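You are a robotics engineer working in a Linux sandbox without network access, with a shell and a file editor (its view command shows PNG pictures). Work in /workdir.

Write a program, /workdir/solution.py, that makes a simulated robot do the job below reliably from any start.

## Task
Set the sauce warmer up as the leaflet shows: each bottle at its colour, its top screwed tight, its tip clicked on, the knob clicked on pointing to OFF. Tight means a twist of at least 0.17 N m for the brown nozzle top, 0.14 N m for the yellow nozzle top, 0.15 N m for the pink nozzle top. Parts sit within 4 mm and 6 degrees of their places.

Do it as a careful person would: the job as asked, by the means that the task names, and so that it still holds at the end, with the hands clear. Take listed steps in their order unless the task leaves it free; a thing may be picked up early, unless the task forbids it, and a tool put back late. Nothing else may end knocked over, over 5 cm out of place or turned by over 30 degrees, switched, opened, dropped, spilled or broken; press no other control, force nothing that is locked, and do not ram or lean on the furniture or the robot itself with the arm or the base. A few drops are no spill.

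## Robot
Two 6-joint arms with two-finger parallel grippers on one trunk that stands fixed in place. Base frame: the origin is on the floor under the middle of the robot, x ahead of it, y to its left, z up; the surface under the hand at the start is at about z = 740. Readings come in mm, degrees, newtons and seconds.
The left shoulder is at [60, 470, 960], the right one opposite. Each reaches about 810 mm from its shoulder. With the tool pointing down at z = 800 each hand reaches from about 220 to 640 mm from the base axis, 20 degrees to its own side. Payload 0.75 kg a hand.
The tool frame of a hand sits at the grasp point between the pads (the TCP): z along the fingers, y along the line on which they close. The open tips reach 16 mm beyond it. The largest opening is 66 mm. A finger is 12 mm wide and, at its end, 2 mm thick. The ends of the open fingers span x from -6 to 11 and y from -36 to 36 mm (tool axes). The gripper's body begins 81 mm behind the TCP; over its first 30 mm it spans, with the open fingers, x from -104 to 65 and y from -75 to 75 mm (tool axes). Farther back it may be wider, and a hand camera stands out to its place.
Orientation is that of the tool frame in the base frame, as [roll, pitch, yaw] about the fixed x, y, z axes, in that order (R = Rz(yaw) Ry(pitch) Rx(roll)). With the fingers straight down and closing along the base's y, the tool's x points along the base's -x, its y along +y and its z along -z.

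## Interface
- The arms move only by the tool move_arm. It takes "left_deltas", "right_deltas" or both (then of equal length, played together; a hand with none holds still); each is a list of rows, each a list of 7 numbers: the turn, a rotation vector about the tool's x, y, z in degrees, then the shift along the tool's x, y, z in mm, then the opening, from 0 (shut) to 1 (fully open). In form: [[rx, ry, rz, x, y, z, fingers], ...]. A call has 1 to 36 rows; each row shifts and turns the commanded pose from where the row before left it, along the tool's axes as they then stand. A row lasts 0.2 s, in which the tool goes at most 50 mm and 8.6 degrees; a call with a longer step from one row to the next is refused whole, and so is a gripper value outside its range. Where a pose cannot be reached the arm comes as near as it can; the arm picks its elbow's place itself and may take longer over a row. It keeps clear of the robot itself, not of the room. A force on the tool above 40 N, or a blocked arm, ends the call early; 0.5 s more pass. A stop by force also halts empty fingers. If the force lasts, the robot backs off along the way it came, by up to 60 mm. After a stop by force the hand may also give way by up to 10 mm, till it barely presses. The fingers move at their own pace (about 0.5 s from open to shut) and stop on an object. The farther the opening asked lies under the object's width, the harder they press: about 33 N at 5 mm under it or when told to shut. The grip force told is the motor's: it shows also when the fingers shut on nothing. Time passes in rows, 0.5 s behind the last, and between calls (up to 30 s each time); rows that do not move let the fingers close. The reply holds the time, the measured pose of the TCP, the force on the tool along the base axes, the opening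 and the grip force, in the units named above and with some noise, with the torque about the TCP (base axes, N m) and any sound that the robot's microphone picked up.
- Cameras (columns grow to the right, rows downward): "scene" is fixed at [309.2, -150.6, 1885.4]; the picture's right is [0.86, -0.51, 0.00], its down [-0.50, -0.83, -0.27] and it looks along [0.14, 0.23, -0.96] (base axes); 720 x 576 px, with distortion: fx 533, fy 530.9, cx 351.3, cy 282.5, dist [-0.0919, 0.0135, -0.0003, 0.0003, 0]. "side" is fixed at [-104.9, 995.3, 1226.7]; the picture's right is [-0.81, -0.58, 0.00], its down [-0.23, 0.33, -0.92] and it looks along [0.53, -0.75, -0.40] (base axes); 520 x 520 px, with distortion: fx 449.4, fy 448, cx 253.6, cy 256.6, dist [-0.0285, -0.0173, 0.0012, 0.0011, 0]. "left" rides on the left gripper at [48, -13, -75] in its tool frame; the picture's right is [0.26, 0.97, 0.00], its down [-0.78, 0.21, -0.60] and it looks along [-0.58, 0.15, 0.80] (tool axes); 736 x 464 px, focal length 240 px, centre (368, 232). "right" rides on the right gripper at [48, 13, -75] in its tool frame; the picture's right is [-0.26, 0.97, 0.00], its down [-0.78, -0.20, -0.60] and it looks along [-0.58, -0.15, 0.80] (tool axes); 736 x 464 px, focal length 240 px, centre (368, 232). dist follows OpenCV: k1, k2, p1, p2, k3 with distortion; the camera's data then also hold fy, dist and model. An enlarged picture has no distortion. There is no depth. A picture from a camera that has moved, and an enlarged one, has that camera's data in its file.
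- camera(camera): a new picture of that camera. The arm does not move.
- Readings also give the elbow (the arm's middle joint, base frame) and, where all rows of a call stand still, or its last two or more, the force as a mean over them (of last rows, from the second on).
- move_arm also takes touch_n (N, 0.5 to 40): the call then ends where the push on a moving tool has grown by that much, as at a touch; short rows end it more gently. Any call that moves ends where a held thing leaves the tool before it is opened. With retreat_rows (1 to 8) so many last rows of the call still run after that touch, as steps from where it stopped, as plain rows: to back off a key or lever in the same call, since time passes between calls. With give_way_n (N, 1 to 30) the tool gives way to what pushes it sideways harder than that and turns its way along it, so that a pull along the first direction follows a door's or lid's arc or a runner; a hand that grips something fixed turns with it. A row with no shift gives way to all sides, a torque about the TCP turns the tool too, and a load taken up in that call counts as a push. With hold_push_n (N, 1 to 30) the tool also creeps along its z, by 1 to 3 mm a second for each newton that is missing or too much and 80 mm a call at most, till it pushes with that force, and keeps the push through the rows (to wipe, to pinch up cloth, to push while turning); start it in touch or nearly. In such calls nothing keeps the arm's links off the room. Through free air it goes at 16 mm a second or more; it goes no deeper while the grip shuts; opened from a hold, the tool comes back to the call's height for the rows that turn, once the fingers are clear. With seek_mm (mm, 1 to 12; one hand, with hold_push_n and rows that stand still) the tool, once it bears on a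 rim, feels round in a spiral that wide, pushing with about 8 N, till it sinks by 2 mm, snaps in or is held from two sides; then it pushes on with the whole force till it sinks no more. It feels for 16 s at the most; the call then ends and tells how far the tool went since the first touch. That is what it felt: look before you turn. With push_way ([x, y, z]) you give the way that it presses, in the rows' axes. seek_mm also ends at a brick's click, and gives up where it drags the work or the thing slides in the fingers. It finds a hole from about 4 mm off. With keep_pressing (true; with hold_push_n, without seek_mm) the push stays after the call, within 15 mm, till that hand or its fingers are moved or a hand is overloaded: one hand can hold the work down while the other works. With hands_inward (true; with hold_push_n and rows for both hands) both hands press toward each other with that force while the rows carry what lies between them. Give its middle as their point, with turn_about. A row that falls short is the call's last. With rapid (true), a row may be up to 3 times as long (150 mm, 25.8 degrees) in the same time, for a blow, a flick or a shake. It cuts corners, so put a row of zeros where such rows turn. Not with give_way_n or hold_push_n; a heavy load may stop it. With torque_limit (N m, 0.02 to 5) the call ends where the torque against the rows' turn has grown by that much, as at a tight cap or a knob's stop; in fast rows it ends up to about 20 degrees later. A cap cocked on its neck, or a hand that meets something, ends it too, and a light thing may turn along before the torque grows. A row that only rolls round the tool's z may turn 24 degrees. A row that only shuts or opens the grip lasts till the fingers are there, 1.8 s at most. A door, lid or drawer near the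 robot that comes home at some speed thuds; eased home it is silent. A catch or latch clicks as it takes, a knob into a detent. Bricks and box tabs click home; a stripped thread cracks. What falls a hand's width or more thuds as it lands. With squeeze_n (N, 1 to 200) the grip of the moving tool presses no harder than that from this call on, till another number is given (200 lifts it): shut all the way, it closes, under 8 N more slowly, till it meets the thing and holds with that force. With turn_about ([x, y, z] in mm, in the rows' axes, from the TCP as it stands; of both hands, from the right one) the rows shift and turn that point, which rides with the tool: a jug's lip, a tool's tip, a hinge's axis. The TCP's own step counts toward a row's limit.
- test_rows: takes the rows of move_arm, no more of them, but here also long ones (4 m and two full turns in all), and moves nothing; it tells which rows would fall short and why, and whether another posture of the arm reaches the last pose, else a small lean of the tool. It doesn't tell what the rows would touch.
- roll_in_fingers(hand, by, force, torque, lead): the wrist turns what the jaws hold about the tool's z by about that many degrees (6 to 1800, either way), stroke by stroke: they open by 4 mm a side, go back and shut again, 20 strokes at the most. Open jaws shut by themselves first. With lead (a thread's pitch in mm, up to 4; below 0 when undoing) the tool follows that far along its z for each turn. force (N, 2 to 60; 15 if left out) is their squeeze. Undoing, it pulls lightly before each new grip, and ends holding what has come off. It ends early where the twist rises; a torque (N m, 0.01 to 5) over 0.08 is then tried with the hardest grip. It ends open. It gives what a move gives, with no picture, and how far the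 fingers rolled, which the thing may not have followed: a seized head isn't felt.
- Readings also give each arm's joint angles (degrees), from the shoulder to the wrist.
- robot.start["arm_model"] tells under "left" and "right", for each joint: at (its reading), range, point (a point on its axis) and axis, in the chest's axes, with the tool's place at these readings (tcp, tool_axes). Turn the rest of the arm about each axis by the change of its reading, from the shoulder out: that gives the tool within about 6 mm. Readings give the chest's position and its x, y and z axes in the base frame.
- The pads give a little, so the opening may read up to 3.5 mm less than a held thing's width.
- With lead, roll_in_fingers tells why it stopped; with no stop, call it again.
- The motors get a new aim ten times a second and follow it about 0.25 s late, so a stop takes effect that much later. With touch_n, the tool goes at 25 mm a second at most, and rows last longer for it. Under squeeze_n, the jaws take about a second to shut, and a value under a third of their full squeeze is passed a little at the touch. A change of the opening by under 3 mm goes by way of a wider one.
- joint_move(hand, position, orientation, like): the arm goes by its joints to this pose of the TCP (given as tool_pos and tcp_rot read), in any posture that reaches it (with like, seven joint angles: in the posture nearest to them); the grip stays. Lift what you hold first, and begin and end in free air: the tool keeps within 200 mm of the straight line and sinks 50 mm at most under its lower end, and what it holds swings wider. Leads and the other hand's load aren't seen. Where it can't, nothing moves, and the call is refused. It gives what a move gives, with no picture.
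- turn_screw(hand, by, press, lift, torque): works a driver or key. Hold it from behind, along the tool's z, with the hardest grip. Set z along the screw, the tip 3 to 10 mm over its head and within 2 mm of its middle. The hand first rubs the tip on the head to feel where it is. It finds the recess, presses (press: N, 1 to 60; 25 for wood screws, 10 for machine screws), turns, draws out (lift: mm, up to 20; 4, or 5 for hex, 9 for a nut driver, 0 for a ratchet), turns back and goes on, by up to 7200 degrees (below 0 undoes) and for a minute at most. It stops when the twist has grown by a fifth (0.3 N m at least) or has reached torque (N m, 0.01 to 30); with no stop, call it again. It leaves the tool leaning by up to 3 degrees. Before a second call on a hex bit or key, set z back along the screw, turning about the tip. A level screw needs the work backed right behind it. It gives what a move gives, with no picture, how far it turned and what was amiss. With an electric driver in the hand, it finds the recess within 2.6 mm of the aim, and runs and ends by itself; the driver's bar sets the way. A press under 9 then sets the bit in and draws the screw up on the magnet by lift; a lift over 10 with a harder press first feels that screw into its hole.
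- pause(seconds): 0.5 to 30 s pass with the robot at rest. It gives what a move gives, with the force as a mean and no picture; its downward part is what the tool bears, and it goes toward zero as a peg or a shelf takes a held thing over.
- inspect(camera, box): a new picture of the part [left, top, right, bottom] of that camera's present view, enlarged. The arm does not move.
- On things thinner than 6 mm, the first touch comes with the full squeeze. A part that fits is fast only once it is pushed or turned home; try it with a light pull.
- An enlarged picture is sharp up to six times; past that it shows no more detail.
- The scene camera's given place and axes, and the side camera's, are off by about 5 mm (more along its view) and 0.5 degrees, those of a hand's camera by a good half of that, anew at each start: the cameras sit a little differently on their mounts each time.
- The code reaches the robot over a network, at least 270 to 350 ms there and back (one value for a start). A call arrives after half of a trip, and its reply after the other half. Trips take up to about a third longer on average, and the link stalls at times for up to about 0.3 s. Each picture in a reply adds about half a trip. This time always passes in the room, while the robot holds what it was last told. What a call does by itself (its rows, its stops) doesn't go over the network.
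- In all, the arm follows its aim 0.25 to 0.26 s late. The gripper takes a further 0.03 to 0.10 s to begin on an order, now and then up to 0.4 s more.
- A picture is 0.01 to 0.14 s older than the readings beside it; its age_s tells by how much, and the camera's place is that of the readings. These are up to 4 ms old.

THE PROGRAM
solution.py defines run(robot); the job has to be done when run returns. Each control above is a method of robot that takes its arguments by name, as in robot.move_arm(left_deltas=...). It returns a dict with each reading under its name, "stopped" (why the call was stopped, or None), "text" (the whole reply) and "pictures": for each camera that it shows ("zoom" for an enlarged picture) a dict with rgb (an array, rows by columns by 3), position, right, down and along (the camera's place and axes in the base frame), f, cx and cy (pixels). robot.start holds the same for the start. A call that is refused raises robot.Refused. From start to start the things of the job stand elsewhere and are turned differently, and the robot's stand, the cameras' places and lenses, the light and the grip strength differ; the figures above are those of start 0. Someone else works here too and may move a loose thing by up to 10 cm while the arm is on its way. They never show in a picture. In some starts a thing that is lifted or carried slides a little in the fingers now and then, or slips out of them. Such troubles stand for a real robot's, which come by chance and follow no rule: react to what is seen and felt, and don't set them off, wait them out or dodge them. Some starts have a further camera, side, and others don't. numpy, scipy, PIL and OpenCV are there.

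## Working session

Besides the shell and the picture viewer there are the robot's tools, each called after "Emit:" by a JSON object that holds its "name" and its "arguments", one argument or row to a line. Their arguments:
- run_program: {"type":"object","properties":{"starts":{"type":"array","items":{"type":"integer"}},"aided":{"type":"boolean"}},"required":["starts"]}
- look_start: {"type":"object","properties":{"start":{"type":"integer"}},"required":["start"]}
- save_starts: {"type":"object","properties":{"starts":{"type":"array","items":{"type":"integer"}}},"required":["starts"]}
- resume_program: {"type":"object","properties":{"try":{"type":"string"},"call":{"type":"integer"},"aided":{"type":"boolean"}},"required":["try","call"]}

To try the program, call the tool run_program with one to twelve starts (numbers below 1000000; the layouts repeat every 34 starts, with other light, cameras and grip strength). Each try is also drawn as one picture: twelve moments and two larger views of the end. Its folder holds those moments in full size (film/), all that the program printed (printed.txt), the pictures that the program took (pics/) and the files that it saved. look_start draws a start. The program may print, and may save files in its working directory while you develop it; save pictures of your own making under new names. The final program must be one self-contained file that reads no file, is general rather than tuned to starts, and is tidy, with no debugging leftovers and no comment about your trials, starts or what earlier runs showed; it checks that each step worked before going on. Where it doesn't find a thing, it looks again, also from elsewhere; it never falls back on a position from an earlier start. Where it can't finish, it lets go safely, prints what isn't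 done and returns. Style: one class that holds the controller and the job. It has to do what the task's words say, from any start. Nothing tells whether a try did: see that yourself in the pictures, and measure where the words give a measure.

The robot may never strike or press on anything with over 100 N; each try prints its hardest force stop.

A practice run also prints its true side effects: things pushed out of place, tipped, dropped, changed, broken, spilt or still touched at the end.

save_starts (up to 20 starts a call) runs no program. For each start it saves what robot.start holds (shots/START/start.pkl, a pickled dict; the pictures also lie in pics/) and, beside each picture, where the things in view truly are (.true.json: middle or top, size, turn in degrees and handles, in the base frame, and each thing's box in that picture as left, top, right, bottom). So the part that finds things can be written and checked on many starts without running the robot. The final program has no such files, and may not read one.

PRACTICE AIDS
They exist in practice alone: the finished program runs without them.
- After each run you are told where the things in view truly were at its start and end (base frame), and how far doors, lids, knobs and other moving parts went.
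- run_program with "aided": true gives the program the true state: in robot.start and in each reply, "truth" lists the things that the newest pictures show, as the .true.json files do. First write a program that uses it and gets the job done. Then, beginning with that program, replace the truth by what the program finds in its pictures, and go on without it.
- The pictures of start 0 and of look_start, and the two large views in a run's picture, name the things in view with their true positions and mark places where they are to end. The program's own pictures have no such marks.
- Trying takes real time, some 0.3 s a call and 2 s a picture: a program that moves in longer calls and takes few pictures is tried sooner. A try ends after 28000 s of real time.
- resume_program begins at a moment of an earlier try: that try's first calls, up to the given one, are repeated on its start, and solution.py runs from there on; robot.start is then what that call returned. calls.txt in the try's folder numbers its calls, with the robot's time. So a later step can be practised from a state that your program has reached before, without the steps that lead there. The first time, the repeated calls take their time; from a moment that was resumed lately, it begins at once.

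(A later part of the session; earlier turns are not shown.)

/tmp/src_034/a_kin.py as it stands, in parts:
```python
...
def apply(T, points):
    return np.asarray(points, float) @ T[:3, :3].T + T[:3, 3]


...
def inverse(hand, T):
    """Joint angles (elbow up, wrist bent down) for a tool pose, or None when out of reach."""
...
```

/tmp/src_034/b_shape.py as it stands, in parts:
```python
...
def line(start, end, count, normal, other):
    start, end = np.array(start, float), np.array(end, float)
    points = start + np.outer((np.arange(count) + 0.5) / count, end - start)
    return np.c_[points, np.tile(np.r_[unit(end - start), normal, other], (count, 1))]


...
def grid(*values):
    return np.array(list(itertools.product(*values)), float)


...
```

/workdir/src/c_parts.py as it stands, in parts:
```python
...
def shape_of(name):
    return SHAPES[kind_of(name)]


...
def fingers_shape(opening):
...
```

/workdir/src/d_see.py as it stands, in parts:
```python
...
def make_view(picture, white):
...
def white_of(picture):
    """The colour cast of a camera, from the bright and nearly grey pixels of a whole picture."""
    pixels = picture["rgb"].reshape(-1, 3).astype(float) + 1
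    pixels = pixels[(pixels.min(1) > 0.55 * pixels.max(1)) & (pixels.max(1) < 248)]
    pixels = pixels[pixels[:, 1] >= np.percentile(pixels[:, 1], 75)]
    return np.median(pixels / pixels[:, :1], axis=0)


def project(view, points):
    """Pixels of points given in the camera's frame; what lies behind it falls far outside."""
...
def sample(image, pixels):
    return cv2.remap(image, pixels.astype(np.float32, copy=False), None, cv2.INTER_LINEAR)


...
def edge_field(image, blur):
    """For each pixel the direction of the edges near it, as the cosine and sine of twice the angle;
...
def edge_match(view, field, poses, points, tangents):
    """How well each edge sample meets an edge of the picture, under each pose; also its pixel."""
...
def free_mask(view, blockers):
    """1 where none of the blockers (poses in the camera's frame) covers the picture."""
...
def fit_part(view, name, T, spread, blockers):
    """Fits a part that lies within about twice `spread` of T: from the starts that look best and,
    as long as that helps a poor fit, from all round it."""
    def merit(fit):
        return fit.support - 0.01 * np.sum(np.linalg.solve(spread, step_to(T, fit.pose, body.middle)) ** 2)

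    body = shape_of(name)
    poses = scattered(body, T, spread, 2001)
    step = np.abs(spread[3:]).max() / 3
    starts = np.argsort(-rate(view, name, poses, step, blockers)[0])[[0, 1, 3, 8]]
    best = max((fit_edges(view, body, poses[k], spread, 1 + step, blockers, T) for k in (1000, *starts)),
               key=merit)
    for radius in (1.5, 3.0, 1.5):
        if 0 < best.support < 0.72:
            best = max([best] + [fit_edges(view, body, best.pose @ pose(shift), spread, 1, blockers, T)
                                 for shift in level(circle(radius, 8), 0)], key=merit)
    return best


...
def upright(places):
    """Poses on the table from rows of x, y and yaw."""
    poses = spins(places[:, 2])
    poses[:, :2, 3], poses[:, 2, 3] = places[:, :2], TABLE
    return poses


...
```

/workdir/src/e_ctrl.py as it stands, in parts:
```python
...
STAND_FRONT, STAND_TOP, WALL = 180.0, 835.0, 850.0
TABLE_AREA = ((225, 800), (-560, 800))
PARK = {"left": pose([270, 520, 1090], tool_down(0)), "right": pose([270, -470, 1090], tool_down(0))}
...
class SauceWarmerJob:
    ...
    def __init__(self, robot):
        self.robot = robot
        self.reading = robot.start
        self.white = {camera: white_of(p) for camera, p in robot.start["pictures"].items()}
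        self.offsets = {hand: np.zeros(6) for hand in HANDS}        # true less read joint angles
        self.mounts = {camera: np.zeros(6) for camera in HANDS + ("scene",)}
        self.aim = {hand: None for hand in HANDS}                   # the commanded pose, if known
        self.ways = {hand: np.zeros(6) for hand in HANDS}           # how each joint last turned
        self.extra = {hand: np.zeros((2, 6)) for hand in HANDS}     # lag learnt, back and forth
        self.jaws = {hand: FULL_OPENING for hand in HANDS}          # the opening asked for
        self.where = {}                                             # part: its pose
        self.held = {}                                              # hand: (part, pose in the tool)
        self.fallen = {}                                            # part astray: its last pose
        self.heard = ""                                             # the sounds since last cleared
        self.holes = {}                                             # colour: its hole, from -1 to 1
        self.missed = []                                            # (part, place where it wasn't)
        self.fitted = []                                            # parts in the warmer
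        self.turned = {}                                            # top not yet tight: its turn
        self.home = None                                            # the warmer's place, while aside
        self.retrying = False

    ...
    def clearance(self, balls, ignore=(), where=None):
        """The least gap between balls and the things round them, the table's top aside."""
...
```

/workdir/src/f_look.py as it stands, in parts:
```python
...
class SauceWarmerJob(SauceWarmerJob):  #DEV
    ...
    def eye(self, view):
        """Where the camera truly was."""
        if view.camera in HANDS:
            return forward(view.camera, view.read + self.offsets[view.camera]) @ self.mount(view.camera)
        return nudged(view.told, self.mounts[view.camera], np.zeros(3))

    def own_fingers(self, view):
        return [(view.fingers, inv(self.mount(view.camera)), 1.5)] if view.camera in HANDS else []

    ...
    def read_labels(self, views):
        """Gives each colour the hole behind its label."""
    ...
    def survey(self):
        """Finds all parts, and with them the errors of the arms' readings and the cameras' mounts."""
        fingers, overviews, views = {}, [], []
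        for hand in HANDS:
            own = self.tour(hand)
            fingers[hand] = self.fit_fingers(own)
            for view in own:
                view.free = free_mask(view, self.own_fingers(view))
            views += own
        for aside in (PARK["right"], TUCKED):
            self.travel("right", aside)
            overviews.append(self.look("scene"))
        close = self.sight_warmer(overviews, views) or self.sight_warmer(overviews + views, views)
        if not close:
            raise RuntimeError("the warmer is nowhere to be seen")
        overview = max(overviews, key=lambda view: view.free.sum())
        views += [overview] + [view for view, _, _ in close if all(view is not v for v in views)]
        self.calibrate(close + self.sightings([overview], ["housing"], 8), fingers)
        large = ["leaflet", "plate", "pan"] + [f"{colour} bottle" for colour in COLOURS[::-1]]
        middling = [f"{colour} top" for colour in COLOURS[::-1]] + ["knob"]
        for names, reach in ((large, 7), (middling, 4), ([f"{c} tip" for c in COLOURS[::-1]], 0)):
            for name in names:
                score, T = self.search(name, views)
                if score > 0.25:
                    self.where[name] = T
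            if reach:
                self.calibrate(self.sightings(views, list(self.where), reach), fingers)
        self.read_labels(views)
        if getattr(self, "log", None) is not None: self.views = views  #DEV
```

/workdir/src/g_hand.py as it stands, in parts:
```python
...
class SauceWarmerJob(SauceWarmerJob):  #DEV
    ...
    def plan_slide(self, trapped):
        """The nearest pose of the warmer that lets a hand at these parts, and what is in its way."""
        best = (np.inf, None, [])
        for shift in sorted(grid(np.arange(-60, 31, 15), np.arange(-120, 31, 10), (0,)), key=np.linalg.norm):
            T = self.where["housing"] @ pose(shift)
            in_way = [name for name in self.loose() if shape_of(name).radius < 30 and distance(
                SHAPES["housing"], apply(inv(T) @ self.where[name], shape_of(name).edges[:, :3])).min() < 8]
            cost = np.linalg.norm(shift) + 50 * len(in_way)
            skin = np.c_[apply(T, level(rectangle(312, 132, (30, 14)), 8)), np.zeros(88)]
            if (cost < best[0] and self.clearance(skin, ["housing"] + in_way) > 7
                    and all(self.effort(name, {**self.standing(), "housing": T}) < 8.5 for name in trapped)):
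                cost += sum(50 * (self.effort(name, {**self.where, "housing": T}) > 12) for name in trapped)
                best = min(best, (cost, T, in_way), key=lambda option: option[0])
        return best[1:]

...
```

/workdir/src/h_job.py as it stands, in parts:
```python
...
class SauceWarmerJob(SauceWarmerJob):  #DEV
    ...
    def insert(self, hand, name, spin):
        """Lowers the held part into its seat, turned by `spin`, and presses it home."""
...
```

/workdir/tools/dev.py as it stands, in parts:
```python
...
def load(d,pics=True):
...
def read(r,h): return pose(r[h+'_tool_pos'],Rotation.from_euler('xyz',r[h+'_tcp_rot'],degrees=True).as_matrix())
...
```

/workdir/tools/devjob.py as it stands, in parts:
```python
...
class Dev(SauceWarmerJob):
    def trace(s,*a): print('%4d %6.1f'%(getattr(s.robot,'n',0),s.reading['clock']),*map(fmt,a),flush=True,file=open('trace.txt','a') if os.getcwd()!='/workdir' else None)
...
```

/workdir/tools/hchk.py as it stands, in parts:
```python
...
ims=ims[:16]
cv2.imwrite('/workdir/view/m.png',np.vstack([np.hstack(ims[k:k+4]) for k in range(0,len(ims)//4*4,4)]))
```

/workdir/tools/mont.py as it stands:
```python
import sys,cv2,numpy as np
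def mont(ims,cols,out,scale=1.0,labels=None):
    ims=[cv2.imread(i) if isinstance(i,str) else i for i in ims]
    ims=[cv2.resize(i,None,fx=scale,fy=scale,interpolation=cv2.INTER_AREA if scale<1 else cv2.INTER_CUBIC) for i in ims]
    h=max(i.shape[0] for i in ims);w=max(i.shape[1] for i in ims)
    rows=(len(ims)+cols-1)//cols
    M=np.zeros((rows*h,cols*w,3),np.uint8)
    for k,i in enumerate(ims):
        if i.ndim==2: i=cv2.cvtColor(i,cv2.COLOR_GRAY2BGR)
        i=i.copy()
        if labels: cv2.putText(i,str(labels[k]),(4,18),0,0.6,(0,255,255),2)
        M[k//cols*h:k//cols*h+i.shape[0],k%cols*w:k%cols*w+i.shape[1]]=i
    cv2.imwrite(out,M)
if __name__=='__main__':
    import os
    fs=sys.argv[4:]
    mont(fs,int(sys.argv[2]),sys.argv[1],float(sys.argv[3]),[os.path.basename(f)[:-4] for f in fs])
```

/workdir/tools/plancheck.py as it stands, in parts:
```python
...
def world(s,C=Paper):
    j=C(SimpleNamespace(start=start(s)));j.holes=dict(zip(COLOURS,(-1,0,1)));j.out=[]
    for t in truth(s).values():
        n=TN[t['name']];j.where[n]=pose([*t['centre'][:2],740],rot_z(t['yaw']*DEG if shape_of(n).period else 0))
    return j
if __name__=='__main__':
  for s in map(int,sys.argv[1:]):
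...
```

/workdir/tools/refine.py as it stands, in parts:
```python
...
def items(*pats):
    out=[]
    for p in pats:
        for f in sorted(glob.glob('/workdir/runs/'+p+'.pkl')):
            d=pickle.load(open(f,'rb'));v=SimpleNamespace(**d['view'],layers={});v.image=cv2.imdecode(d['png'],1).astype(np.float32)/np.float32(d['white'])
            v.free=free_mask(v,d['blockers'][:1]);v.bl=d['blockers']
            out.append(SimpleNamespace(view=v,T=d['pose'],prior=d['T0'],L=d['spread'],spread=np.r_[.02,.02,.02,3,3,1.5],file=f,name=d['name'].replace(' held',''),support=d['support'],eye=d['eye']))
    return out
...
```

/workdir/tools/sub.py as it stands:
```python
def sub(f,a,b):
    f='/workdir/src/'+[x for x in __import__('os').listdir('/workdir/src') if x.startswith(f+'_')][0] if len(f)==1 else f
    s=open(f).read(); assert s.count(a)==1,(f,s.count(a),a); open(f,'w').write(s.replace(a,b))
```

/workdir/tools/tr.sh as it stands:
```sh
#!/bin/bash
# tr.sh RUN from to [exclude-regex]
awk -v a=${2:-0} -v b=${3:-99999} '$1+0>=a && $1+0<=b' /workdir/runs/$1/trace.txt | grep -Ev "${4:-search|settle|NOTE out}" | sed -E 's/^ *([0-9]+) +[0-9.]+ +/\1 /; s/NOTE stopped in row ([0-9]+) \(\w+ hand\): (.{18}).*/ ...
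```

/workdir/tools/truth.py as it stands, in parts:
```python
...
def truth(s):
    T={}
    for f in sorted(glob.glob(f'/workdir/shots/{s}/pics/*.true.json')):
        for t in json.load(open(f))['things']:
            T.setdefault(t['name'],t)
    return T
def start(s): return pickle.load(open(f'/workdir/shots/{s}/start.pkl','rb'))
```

View /workdir/runs/035_start183/film.png

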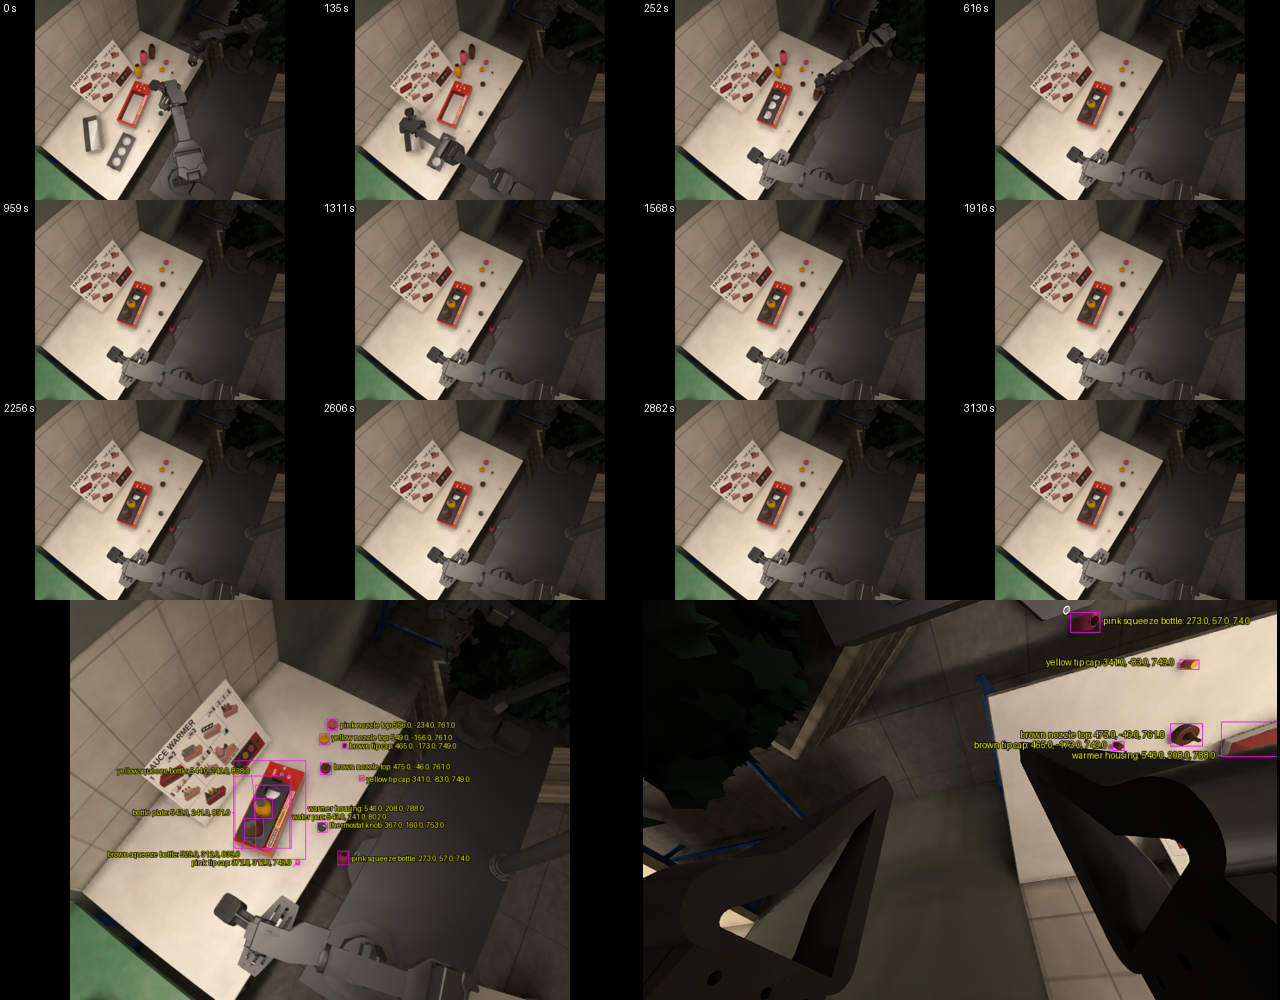

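```bash
cd /workdir && tools/tr.sh 035_start183 100 215 'search|settle|NOTE out|sunk|held|measure|seated'; ls shots | head -50 | tr '\n' ' '; cat tools/truth.py | head -30; sed -n 1,30p tools/ortho0.py
```

```text
100 SAVED plate
100 plan brown bottle 5.01 right False <-4.1 -2.4 115.8 y-150.0 t30.0> <336.0 0.0 740.0 y30.0 t0.0>
106 shut 50.20 22.70 [0.7 1.2 -2.2]
112 set down [-1.7 0.1 0.7]
116 plan brown bottle 1.18 left True <-0.0 -2.0 113.7 y90.0 t0.0> <525.7 311.7 765.2 y26.8 t0.0>
124 shut 50.00 23.00 [-0.59 -0.88 1.07]
136 home [ 1.8  1.  -0.2] <528.0 310.4 879.5 y116.6 t0.1> F [6.6 -2.1 11.8] Mz -0.040 op 50.00
142 SAVED brown bottle
142 plan yellow bottle 11.78 left True <-7.3 7.3 112.8 y135.0 t60.0> <540.4 242.2 765.0 y86.8 t0.0>
144 plan yellow bottle 10.35 right False <-8.9 -5.1 112.8 y-150.0 t60.0> <336.0 -0.0 740.0 y105.0 t0.0>
151 shut 49.50 23.20 [0.8 0.0 2.1]
157 set down [2.2 1.7 1.0]
161 plan yellow bottle 1.07 left True <-1.9 -0.5 113.7 y15.0 t0.0> <540.4 242.2 765.0 y116.8 t0.0>
167 shut 50.90 22.70 [0.21 0.72 0.61]
181 home [ 1.8 -1.3 -0.6] <543.2 239.2 878.6 y131.9 t0.3> F [6.1 -3.0 8.9] Mz 0.010 op 50.90
187 SAVED yellow bottle
187 plan pink bottle 8.90 right False <-5.9 -3.4 115.3 y-150.0 t40.0> <276.0 60.0 740.0 y45.0 t0.0>
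193 shut 50.50 22.60 [1.32 0.38 1.33]
199 set down [-1.9 -2.7 -5.9]
201 NOTE heard: thud, thud
203 plan pink bottle 2.42 left True <0.2 0.7 115.1 y75.0 t12.0> <554.6 172.8 765.2 y41.8 t0.0>
0 1 10 11 12 13 14 15 16 17 18 19 2 20 21 22 23 24 25 26 27 28 29 3 30 31 32 33 4 5 6 7 8 9 import json,glob,pickle
def truth(s):
    T={}
    for f in sorted(glob.glob(f'/workdir/shots/{s}/pics/*.true.json')):
        for t in json.load(open(f))['things']:
            T.setdefault(t['name'],t)
    return T
def start(s): return pickle.load(open(f'/workdir/shots/{s}/start.pkl','rb'))
import sys; sys.path.insert(0,'/workdir/tools')
from boxfit import *
import cv2
from mont import mont
s=26;d=start(s);p=d['pictures']['scene'];th=json.load(open(f'shots/{s}/pics/000_scene.true.json'))['things']
e,n,m=fit(p,[t for t in th if t['name'].split()[-1] in('top','cap','bottle','knob')]);print(e,n,m)
T=truth(s)
def ortho(k,name,z,w,h,sc=4):
    z_=json.load(open(f'runs/003_start{s}/pics/{k}_zoom.json'));im=cv2.imread(f'runs/003_start{s}/pics/{k}_zoom.png')
    z_={a:np.array(b) for a,b in z_.items()};t=T[name]
    X,Y=np.meshgrid(np.arange(-w,w,1/sc),-np.arange(-h,h,1/sc))
    P=Rot.from_euler('z',t['yaw'],degrees=True).apply(np.c_[X.ravel(),Y.ravel(),X.ravel()*0+z])+[*t['centre'][:2],740]
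    uv=(proj(z_,P,e)-.5).astype(np.float32).reshape(*X.shape,2)
    o=cv2.remap(im,uv,None,cv2.INTER_CUBIC)
    for x in range(-w//20*20,w,20):
        cv2.putText(o,str(x),((x+w)*sc-10,12),0,.4,(255,255,0))
        for y in range(-h//20*20,h,20):
            cv2.circle(o,((x+w)*sc,(h-y)*sc),1,(255,255,0),-1); cv2.putText(o,str(y),(0,(h-y)*sc),0,.4,(255,255,0))
    return o
mont([ortho('001','warmer housing',82,170,80),ortho('003','bottle plate',13,170,60)],1,'view/a.png')
```

```bash
cd /workdir && cat > tools/tables.py <<'E'
import sys; sys.path.insert(0,'/workdir/tools')
from devjob import *
from truth import truth,start
ims=[]
for s in range(34):
    p=start(s)['pictures']['scene'];v=make_view(p,white_of(p))
    Y,X=np.meshgrid(np.arange(900,-700,-5.),np.arange(1000,100,-5.))
    uv=project(v,apply(inv(v.told),np.dstack([X,Y,X*0+740])))
    o=np.clip(sample(v.image,uv)[...,::-1]*1.1,0,255).astype(np.uint8).copy()
    for x in (200,300,850): cv2.line(o,(0,(1000-x)//5),(320,(1000-x)//5),(255,255,0) if x!=300 else (0,255,0),1)
    T=truth(s);P=np.array([t['centre'] for n,t in T.items() if n!='leaflet'])
    cv2.putText(o,str(s),(2,14),0,.5,(0,255,255),2);ims.append(o)
    L=T.get('leaflet');print(s,P[:,:2].min(0),P[:,:2].max(0),L and (L['centre'][:2],L['yaw']),end=' | ' if s%2==0 else '\n')
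ims+=[ims[0]*0]
cv2.imwrite('view/m.png',np.vstack([np.hstack(ims[k:k+5]) for k in range(0,35,5)]))
E
python3 tools/tables.py
```

```text
0 [ 259. -311.] [605. 563.] ([721.0, 179.0], -90.0) | 1 [ 268. -197.] [578. 530.] None
2 [ 291. -367.] [692. 504.] ([703.0, 159.0], -94.0) | 3 [ 284. -359.] [688. 418.] ([712.0, 81.0], -91.0)
4 [ 281. -274.] [692. 482.] ([713.0, 155.0], -90.0) | 5 [ 270. -421.] [596. 457.] ([664.0, 83.0], -93.0)
6 [ 274. -358.] [639. 459.] ([700.0, 90.0], -91.0) | 7 [ 322. -330.] [727. 427.] ([711.0, 83.0], -90.0)
8 [ 276. -348.] [603. 451.] ([717.0, 107.0], -91.0) | 9 [ 267. -314.] [650. 560.] ([723.0, 170.0], -88.0)
10 [ 299. -399.] [640. 371.] None | 11 [ 332. -278.] [700. 671.] None
12 [ 259. -245.] [715. 554.] ([713.0, 200.0], -91.0) | 13 [ 341. -234.] [706. 529.] None
14 [ 259. -191.] [638. 520.] ([727.0, 179.0], -91.0) | 15 [ 302. -321.] [671. 501.] None
16 [ 306. -271.] [651. 521.] ([724.0, 190.0], -90.0) | 17 [ 258. -204.] [644. 542.] None
18 [ 302. -346.] [598. 490.] ([699.0, 39.0], -88.0) | 19 [ 255. -252.] [654. 505.] ([712.0, 99.0], -88.0)
20 [ 338. -284.] [643. 637.] None | 21 [ 256. -296.] [626. 574.] ([693.0, 194.0], -90.0)
22 [ 342. -269.] [618. 582.] ([729.0, 104.0], -89.0) | 23 [ 279. -294.] [687. 527.] ([709.0, 140.0], -88.0)
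24 [ 281. -254.] [689. 566.] None | 25 [ 259. -289.] [671. 565.] ([721.0, 174.0], -89.0)
26 [ 301. -291.] [675. 554.] ([710.0, 232.0], -89.0) | 27 [ 314. -300.] [684. 524.] ([746.0, 122.0], -91.0)
28 [ 295. -377.] [609. 470.] ([692.0, 112.0], -94.0) | 29 [ 285. -239.] [706. 573.] ([706.0, 125.0], -91.0)
30 [ 335. -379.] [677. 488.] None | 31 [ 289. -354.] [604. 496.] ([723.0, 1.0], -87.0)
32 [ 295. -241.] [707. 623.] None | 33 [ 280. -340.] [643. 475.] ([708.0, 133.0], -91.0)
```

View /workdir/view/m.png

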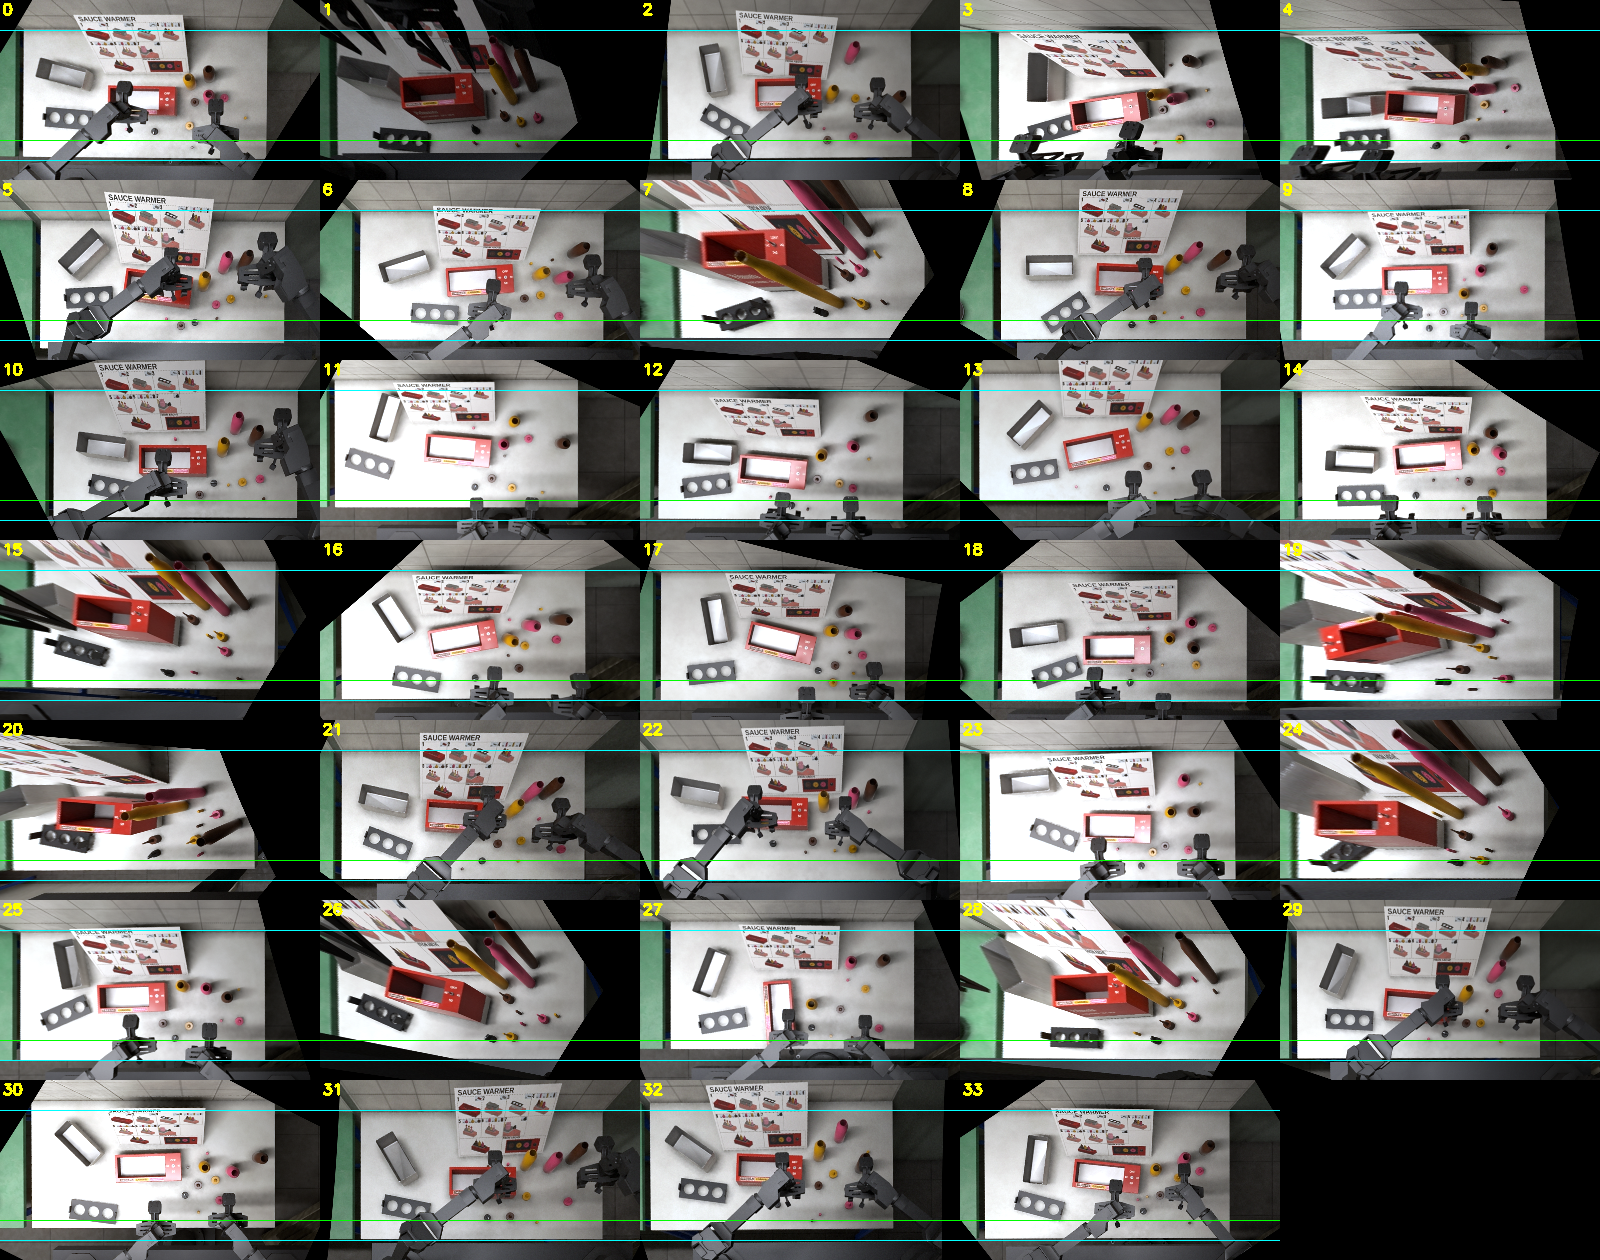

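```bash
cd /workdir && grep -h "set down" runs/02[89]*/trace.txt runs/03*/trace.txt | awk '{print $NF}' | tr -d ']' | sort -n | tr '\n' ' '; echo; ls runs/035_start183/pics | head -30 | tr '\n' ' '; python3 - <<'E'
import sys; sys.path.insert(0,'tools')
from sub import sub
sub('f','''    def sight_warmer(self''','''    def find_table(self, views):
        """The span (least and greatest x and y) in which the table is known to be: as far as things
        stand on it, and up to its near edge if that is seen."""
        feet = np.vstack([apply(T, shape_of(name).corners) for name, T in self.where.items()])[:, :2]
        low, high = feet.min(0), feet.max(0)
        fronts = np.arange(STAND_FRONT - 30, low[0] + 2, 2)
        edge = line([0, low[1], 0], [0, high[1], 0], 90, UP, UP)
        total, weights = np.zeros((2, len(fronts)))
        for view in views:
            poses = inv(self.eye(view)) @ upright(grid(fronts, (0,), (0,)))
            match, pixels = edge_match(view, edge_field(view.image, 1.0), poses, edge[:, :3], edge[:, 3:6])
            shown = sample(view.free, pixels)
            total, weights = total + np.sum(match * shown, axis=1), weights + shown.sum(1)
        scores = total / (weights + 30)
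        self.trace("table", low, high, fronts[scores.argmax()], scores.max(), scores[np.abs(fronts - fronts[scores.argmax()]) > 14].max(initial=0))  #DEV
        if scores.max() > 0.4:
            low[0] = min(low[0], fronts[scores.argmax()] + 25)
        return low, high

    def sight_warmer(self''')
E
cat > tools/tab2.py <<'E'
import sys; sys.path.insert(0,'/workdir/tools')
from devjob import *
import json
for f in sorted(glob.glob('runs/0[23][0-9]_*/state_survey.pkl')):
    run=os.path.dirname(f)
    if run[5:8]<'027': continue
    d,n,st=pickle.load(open(f,'rb'));j=Dev(SimpleNamespace(start=st,n=0));vars(j).update(d);views=[]
    for p in [p for p in sorted(glob.glob(run+'/pics/*.json')) if p.endswith(('_left.json','_right.json')) and '/000_' not in p][:16]:
        pic=json.load(open(p));pic['rgb']=cv2.imread(p[:-4]+'png')[...,::-1];h=p.split('_')[-1][:-5]
        v=make_view(pic,j.white[h]);v.camera=h;v.read=inverse(h,v.told@inv(MOUNT[h]));v.fingers=fingers_shape(66);v.free=free_mask(v,j.own_fingers(v));views.append(v)
    j.trace=lambda *a:print(run[5:],int(run.split('start')[1])%34,*map(fmt,a));j.find_table(views)
E
python3 tools/tab2.py
```

```text
-5.9 -3.0 -2.8 -2.5 -2.4 -2.0 -1.9 -1.8 -1.8 -1.6 -1.6 -1.5 -1.4 -1.35 -1.35 -1.26 -1.05 -0.94 -0.9 -0.90 -0.81 -0.8 -0.8 -0.75 -0.74 -0.73 -0.70 -0.68 -0.59 -0.41 -0.28 -0.26 -0.23 -0.2 -0.18 -0.16 -0.05 -0.03 -0.01 -0.0 0.04 0.04 0.06 0.07 0.1 0.1 0.1 0.13 0.16 0.18 0.22 0.24 0.25 0.27 0.3 0.35 0.4 0.5 0.53 0.57 0.6 0.6 0.6 0.61 0.64 0.7 0.8 0.82 0.85 0.85 0.9 0.93 0.96 0.99 1.0 1.00 1.15 1.17 1.2 1.26 1.27 1.4 1.4 1.4 1.40 1.50 1.6 1.7 1.7 1.9 1.9 1.9 1.9 2.1 2.2 2.3 2.6 3.2 3.6 
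000_left.json 000_left.png 000_right.json 000_right.png 000_scene.json 000_scene.png 000_side.json 000_side.png 006_left.json 006_left.png 009_left.json 009_left.png 011_left.json 011_left.png 014_left.json 014_left.png 016_left.json 016_left.png 019_left.json 019_left.png 023_right.json 023_right.png 025_right.json 025_right.png 028_right.json 028_right.png 030_right.json 030_right.png 033_right.json 033_right.png 027_start10 10 table [281.1 -409.4] [829.3 483.4] 206.00 0.36 0.26
027_start12 12 table [258.2 -264.5] [818.2 678.7] 212.00 0.48 0.28
027_start18 18 table [272.4 -366.6] [802.1 605.3] 206.00 0.43 0.27
027_start31 31 table [271.6 -380.7] [820.1 591.3] 196.00 0.58 0.08
027_start7 7 table [243.9 -337.4] [814.3 542.5] 210.00 0.51 0.24
027_start8 8 table [233.6 -371.2] [817.2 566.2] 206.00 0.53 0.26
028_start10 10 table [281.2 -409.4] [829.4 483.4] 206.00 0.36 0.26
028_start11 11 table [328.9 -299.0] [878.9 799.2] 258.00 0.40 0.30
028_start18 18 table [271.7 -366.3] [802.1 605.6] 206.00 0.46 0.26
028_start31 31 table [271.6 -381.2] [820.0 591.0] 196.00 0.58 0.08
028_start8 8 table [233.7 -371.4] [817.4 566.3] 206.00 0.47 0.26
029_start103 1 table [240.4 -219.3] [826.0 644.9] 208.00 0.55 0.27
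029_start105 3 table [268.3 -382.7] [814.7 540.8] 204.00 0.28 0.19
029_start108 6 table [262.2 -389.4] [797.3 575.8] 200.00 0.52 0.13
029_start110 8 table [233.7 -370.2] [817.0 566.5] 206.00 0.43 0.24
029_start111 9 table [248.3 -336.2] [824.3 667.4] 202.00 0.35 0.25
029_start112 10 table [280.1 -409.4] [827.7 482.6] 204.00 0.33 0.26
034_start151 15 table [219.6 -345.3] [844.4 461.4] 164.00 0.12 0.00
034_start152 16 table [239.5 -294.5] [822.8 614.6] 202.00 0.38 0.28
034_start153 17 table [246.2 -223.7] [806.3 663.0] 200.00 0.63 0.26
034_start155 19 table [249.9 -232.1] [775.0 374.8] 176.00 0.14 0.08
034_start156 20 table [327.5 -304.8] [882.7 763.3] 258.00 0.49 0.32
035_start151 15 table [291.6 -346.9] [867.0 620.1] 250.00 0.58 0.08
035_start155 19 table [233.5 -270.2] [816.2 631.0] 152.00 0.38 0.32
035_start176 6 table [260.9 -388.3] [796.5 576.8] 198.00 0.43 0.10
035_start178 8 table [234.1 -370.2] [817.5 567.1] 208.00 0.55 0.26
035_start180 10 table [280.1 -410.8] [828.5 482.3] 206.00 0.36 0.25
035_start183 13 table [334.2 -252.4] [773.1 641.3] 302.00 0.47 0.44
```

```bash
cd /workdir && python3 - <<'E'
s=open('src/f_look.py').read()
a=s.index("    def find_table(");b=s.index("    def sight_warmer(")
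s=s[:a]+'''    def find_table(self, views):
        """The least and greatest x and y between which the table is known to be: as far as things
        stand on it, and toward the robot as far as its surface looks the same."""
        feet = np.vstack([apply(T, shape_of(name).corners) for name, T in self.where.items()])[:, :2]
        low, high = feet.min(0), feet.max(0)
        xs = np.arange(low[0], low[0] - 150, -3)
        points = grid(xs, np.linspace(low[1], high[1], 90), (TABLE,)).reshape(len(xs), -1, 3)
        alike, seen = np.zeros((2, len(xs)))
        for view in views:
            pixels = project(view, apply(inv(self.eye(view)), points))
            shade, shown = sample(view.image, pixels).mean(2), sample(view.free, pixels)
            alike += np.sum(shown * shown[0] * (np.abs(shade - shade[0]) < 0.25 * shade[0]), axis=1)
            seen += np.sum(shown * shown[0], axis=1)
        self.trace("table", low, high, xs[np.cumprod(alike > 0.6 * seen) > 0].min(initial=low[0]), (10 * alike / seen).astype(int)[::2].tolist())  #DEV
        low[0] = np.min(xs[np.cumprod(alike > 0.6 * seen) > 0] + 35, initial=low[0])
        return low, high

'''+s[b:]
open('src/f_look.py','w').write(s)
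E
python3 tools/tab2.py | sed 's/, //g'
```

```text
027_start10 10 table [281.1 -409.4] [829.3 483.4] 209.15 [10999999999999000000000000]
027_start12 12 table [258.2 -264.5] [818.2 678.7] 213.23 [10999999900000000000000000]
027_start18 18 table [272.4 -366.6] [802.1 605.3] 209.40 [109999999910910000000000000]
027_start31 31 table [271.6 -380.7] [820.1 591.3] 199.57 [109999999999910000000000000]
027_start7 7 table [243.9 -337.4] [814.3 542.5] 210.89 [10999990000000000000000000]
027_start8 8 table [233.6 -371.2] [817.2 566.2] 209.56 [109910900000000000000000000]
028_start10 10 table [281.2 -409.4] [829.4 483.4] 209.19 [10999999999999000000000000]
028_start11 11 table [328.9 -299.0] [878.9 799.2] 259.90 [10999999999993000000000000]
028_start18 18 table [271.7 -366.3] [802.1 605.6] 208.72 [10999999999900000000000000]
028_start31 31 table [271.6 -381.2] [820.0 591.0] 199.57 [10999999999999000000000000]
028_start8 8 table [233.7 -371.4] [817.4 566.3] 209.73 [109910900000000000000000000]
029_start103 1 table [240.4 -219.3] [826.0 644.9] 210.37 [10999980000000000000000000]
029_start105 3 table [268.3 -382.7] [814.7 540.8] 208.29 [10999999999610000000000000]
029_start108 6 table [262.2 -389.4] [797.3 575.8] 202.23 [10999999999800000000000000]
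029_start110 8 table [233.7 -370.2] [817.0 566.5] 209.73 [109910900000000000000000000]
029_start111 9 table [248.3 -336.2] [824.3 667.4] 206.32 [10999999800000000000000000]
029_start112 10 table [280.1 -409.4] [827.7 482.6] 208.11 [10999999999999000000000000]
034_start151 15 table [219.6 -345.3] [844.4 461.4] 165.57 [10987777776544441000003223]
034_start152 16 table [239.5 -294.5] [822.8 614.6] 206.49 [10999993000000000000000000]
034_start153 17 table [246.2 -223.7] [806.3 663.0] 201.23 [10999999900000000000000000]
034_start155 19 table [249.9 -232.1] [775.0 374.8] 177.93 [10999999899887321000000000]
034_start156 20 table [327.5 -304.8] [882.7 763.3] 258.49 [10999999999991000000000000]
035_start151 15 table [291.6 -346.9] [867.0 620.1] 252.57 [10999999100000000000000000]
035_start155 19 table [233.5 -270.2] [816.2 631.0] 206.49 [10999930000000000000000001]
035_start176 6 table [260.9 -388.3] [796.5 576.8] 200.90 [10999999999700000000000000]
035_start178 8 table [234.1 -370.2] [817.5 567.1] 210.12 [101099900000000000000000000]
035_start180 10 table [280.1 -410.8] [828.5 482.3] 208.14 [10999999999999000000000000]
035_start183 13 table [334.2 -252.4] [773.1 641.3] 304.23 [10999960000000000000000000]
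```

```bash
cd /workdir && python3 - <<'E'
import sys; sys.path.insert(0,'tools')
from sub import sub
sub('f',"> 0] + 35, initial=low[0])","> 0] + TABLE_MARGIN, initial=low[0])")
sub('f',", (10 * alike / seen).astype(int)[::2].tolist())",")")
sub('e',"TABLE_AREA = ((225, 800), (-560, 800))","TABLE_AREA, TABLE_MARGIN = ((225, 800), (-560, 800)), 45.0")
sub('f',"        self.read_labels(views)\n","        self.table = self.find_table(views)\n        self.read_labels(views)\n")
sub('e','''        self.holes = {}  ''','''        self.table = None                                           # corners of its usable top
        self.holes = {}  ''')
sub('g','''        body = shape_of(name)
        spots = grid(np.arange(250 + body.radius, 600, 20), np.arange(-400, 660, 20), (TABLE,))
''','''        body, (low, high) = shape_of(name), self.table
        spots = grid(np.arange(low[0] + body.radius, 620, 20), np.arange(-400, 660, 20), (TABLE,))
        spots = spots[(low[1] + body.radius < spots[:, 1]) & (spots[:, 1] < high[1] - body.radius)]
''')
sub('g','''            if (cost < best[0] and self.clearance(skin, ["housing"] + in_way) > 7
''','''            if (cost < best[0] and skin[:, 0].min() > self.table[0][0] - TABLE_MARGIN
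                    and self.clearance(skin, ["housing"] + in_way) > 7
''')
sub('tools/plancheck.py',"    return j\n","""    f=np.vstack([apply(T,shape_of(n).corners) for n,T in j.where.items()])[:,:2];j.table=f.min(0),f.max(0);j.table[0][0]=min(f[:,0].min(),45+{11:260,13:304,15:252,20:258,27:258,30:262,32:258,22:215}.get(s,208))
    return j
""")
E
cat tools/dev.py | head -50; ls runs/035_start176 | tr '\n' ' '; (python3 tools/plancheck.py 13 11 15 22 & python3 tools/plancheck.py 20 27 30 32; wait)
```

```text
import sys,pickle,time,atexit
sys.path.insert(0,'/workdir/src')
from a_kin import *
class Log:
    def __init__(s,robot):
        s.r=robot;s.start=robot.start;s.Refused=robot.Refused;s.f=open('log.pkl','wb');s.n=0;s.put('start',{},robot.start)
    def put(s,n,k,r):
        r=dict(r)
        if r.get('pictures'): r['pictures']={c:{a:(b if a!='rgb' else cv2.imencode('.png',b)[1]) for a,b in p.items()} for c,p in r['pictures'].items()}
        pickle.dump((n,k,r),s.f);s.f.flush()
    def note(s,**k): pickle.dump(('note',k,{}),s.f);s.f.flush()
    def __getattr__(s,n):
        def f(**k):
            s.n+=1
            r=getattr(s.r,n)(**k);s.put(n,k,r);return r
        return f
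def load(d,pics=True):
    f=open(d+'/log.pkl','rb');L=[]
    while 1:
        try: n,k,r=pickle.load(f)
        except Exception: break
        if pics:
            for p in (r.get('pictures') or {}).values(): p['rgb']=cv2.imdecode(p['rgb'],1)
        L.append((n,k,r))
    return L
def read(r,h): return pose(r[h+'_tool_pos'],Rotation.from_euler('xyz',r[h+'_tcp_rot'],degrees=True).as_matrix())
class Simple:
    def __init__(s,robot):
        s.r=Log(robot);s.last=robot.start;s.cmd={h:read(robot.start,h) for h in HANDS};s.g={h:1 for h in HANDS}
    def go(s,h,T,**k):
        a=inverse(h,s.cmd[h]);b=inverse(h,T)
        n=1
        while 1:
            P=[s.cmd[h]]+[forward(h,a+(b-a)*i/n) for i in range(1,n+1)]
            D=[inv(P[i])@P[i+1] for i in range(n)]
            rows=np.array([[*np.degrees(rotvec(d[:3,:3])),*d[:3,3],s.g[h]] for d in D])
            if np.linalg.norm(rows[:,:3],axis=1).max()<8.3 and np.linalg.norm(rows[:,3:6],axis=1).max()<40: break
            n+=1
        rows=rows.tolist()+[[0]*6+[s.g[h]]]*2
        for i in range(0,len(rows),36):
            s.last=s.r.move_arm(**{h+'_deltas':rows[i:i+36]},**k)
            if s.last['stopped']: print('STOP',s.last['stopped'])
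        s.cmd[h]=T;s.r.note(hand=h,cmd=T)
        return s.last
calls.txt film film.png fits log.pkl pics printed.txt solution.py state_brown_bottle.pkl state_brown_tip.pkl state_brown_top.pkl state_failed53.pkl state_knob.pkl state_pan.pkl state_pink_bottle.pkl state_pink_tip.pkl state_pink_top.pkl state_plate.pkl state_survey.pkl state_tight_brown_top.pkl state_tight_pink_top.pkl state_tight_yellow_top.pkl state_yellow_bottle.pkl state_yellow_tip.pkl state_yellow_top.pkl trace.txt 13 l0/5 l0/1 >bbo:r30/5 l0/1 >ybo:r60/10 l0/1 >pbo:r40/9 l12/2 l30/4 >yto:r4/2 l0/1 >pto:r0/3 l12/2(l12,136;l8,40) >bti:r0/2 l0/1 l16/3 l16/3 l32/10 12s
20 l0/5 l0/1 >bbo:r0/2 l0/1 l40/7 >pbo:r30/7 l12/2 l0/1 l22/4 >pto:r0/2 l8/2 >bti:r0/2 l0/1 >yti:r10/4 l5/2 l22/4 l24/7 14s
11 SLIDE[-15. -60.] >pti:l22/9 SLIDE[15. 60.] l16/7 l0/1 >bbo:r6/2 l0/1 >ybo:r50/10 l0/1 l40/8 l0/1 l8/2 >pto:r22/4 l8/2 >bti:r22/5 l0/1 >yti:r0/2 l0/2 l10/2 l24/6 15s
27 l0/4 l0/1 >bbo:r20/5 l6/2 l12/2 >pbo:r30/6 l0/1 >bto:r0/2 l4/1 >yto:r0/2 l0/1 >pto:r0/2 l0/1 l32/5 l5/2 >pti:r16/5 l5/2 l24/6 19s
15 l0/5 l0/1 >bbo:r20/5 l6/2 >ybo:r40/9 l12/3 >pbo:r20/7 l20/4 >bto:r30/5 l0/1 >yto:r0/3 l8/2 >pto:r0/4 l16/3(l16,104;l12,40) >bti:r0/3 l5/2 >yti:r0/3 l10/2 l22/4 l32/8 17s
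30 l8/6 l0/1 >bbo:r0/2 l6/2 >ybo:r20/5 l12/3 >pbo:r0/7 l20/7 >bto:r0/2 l4/1 >yto:r0/3 l12/2(l8,120;l4,32) >pto:r0/4 l22/4(l22,88;l16,40) >bti:r32/6 l5/2 l16/3 >pti:r27/7 l22/4 r48/13 18s
22 l0/5 l0/1 >bbo:r12/4 l0/1 l40/7 >pbo:r12/4 l6/2 l0/1 >yto:r0/2 l0/1 >pto:r0/2 l4/1 l0/2 l16/3 >pti:r0/3 l5/2 l24/7 14s
32 l0/5 l0/1 >bbo:r6/3 l6/2 l40/8 >pbo:r50/9 l6/2 l12/3 >yto:r12/3 l0/1 >pto:r0/3 l12/2 l0/1 >yti:r16/4 l0/1 l5/2 l24/6 12s
```

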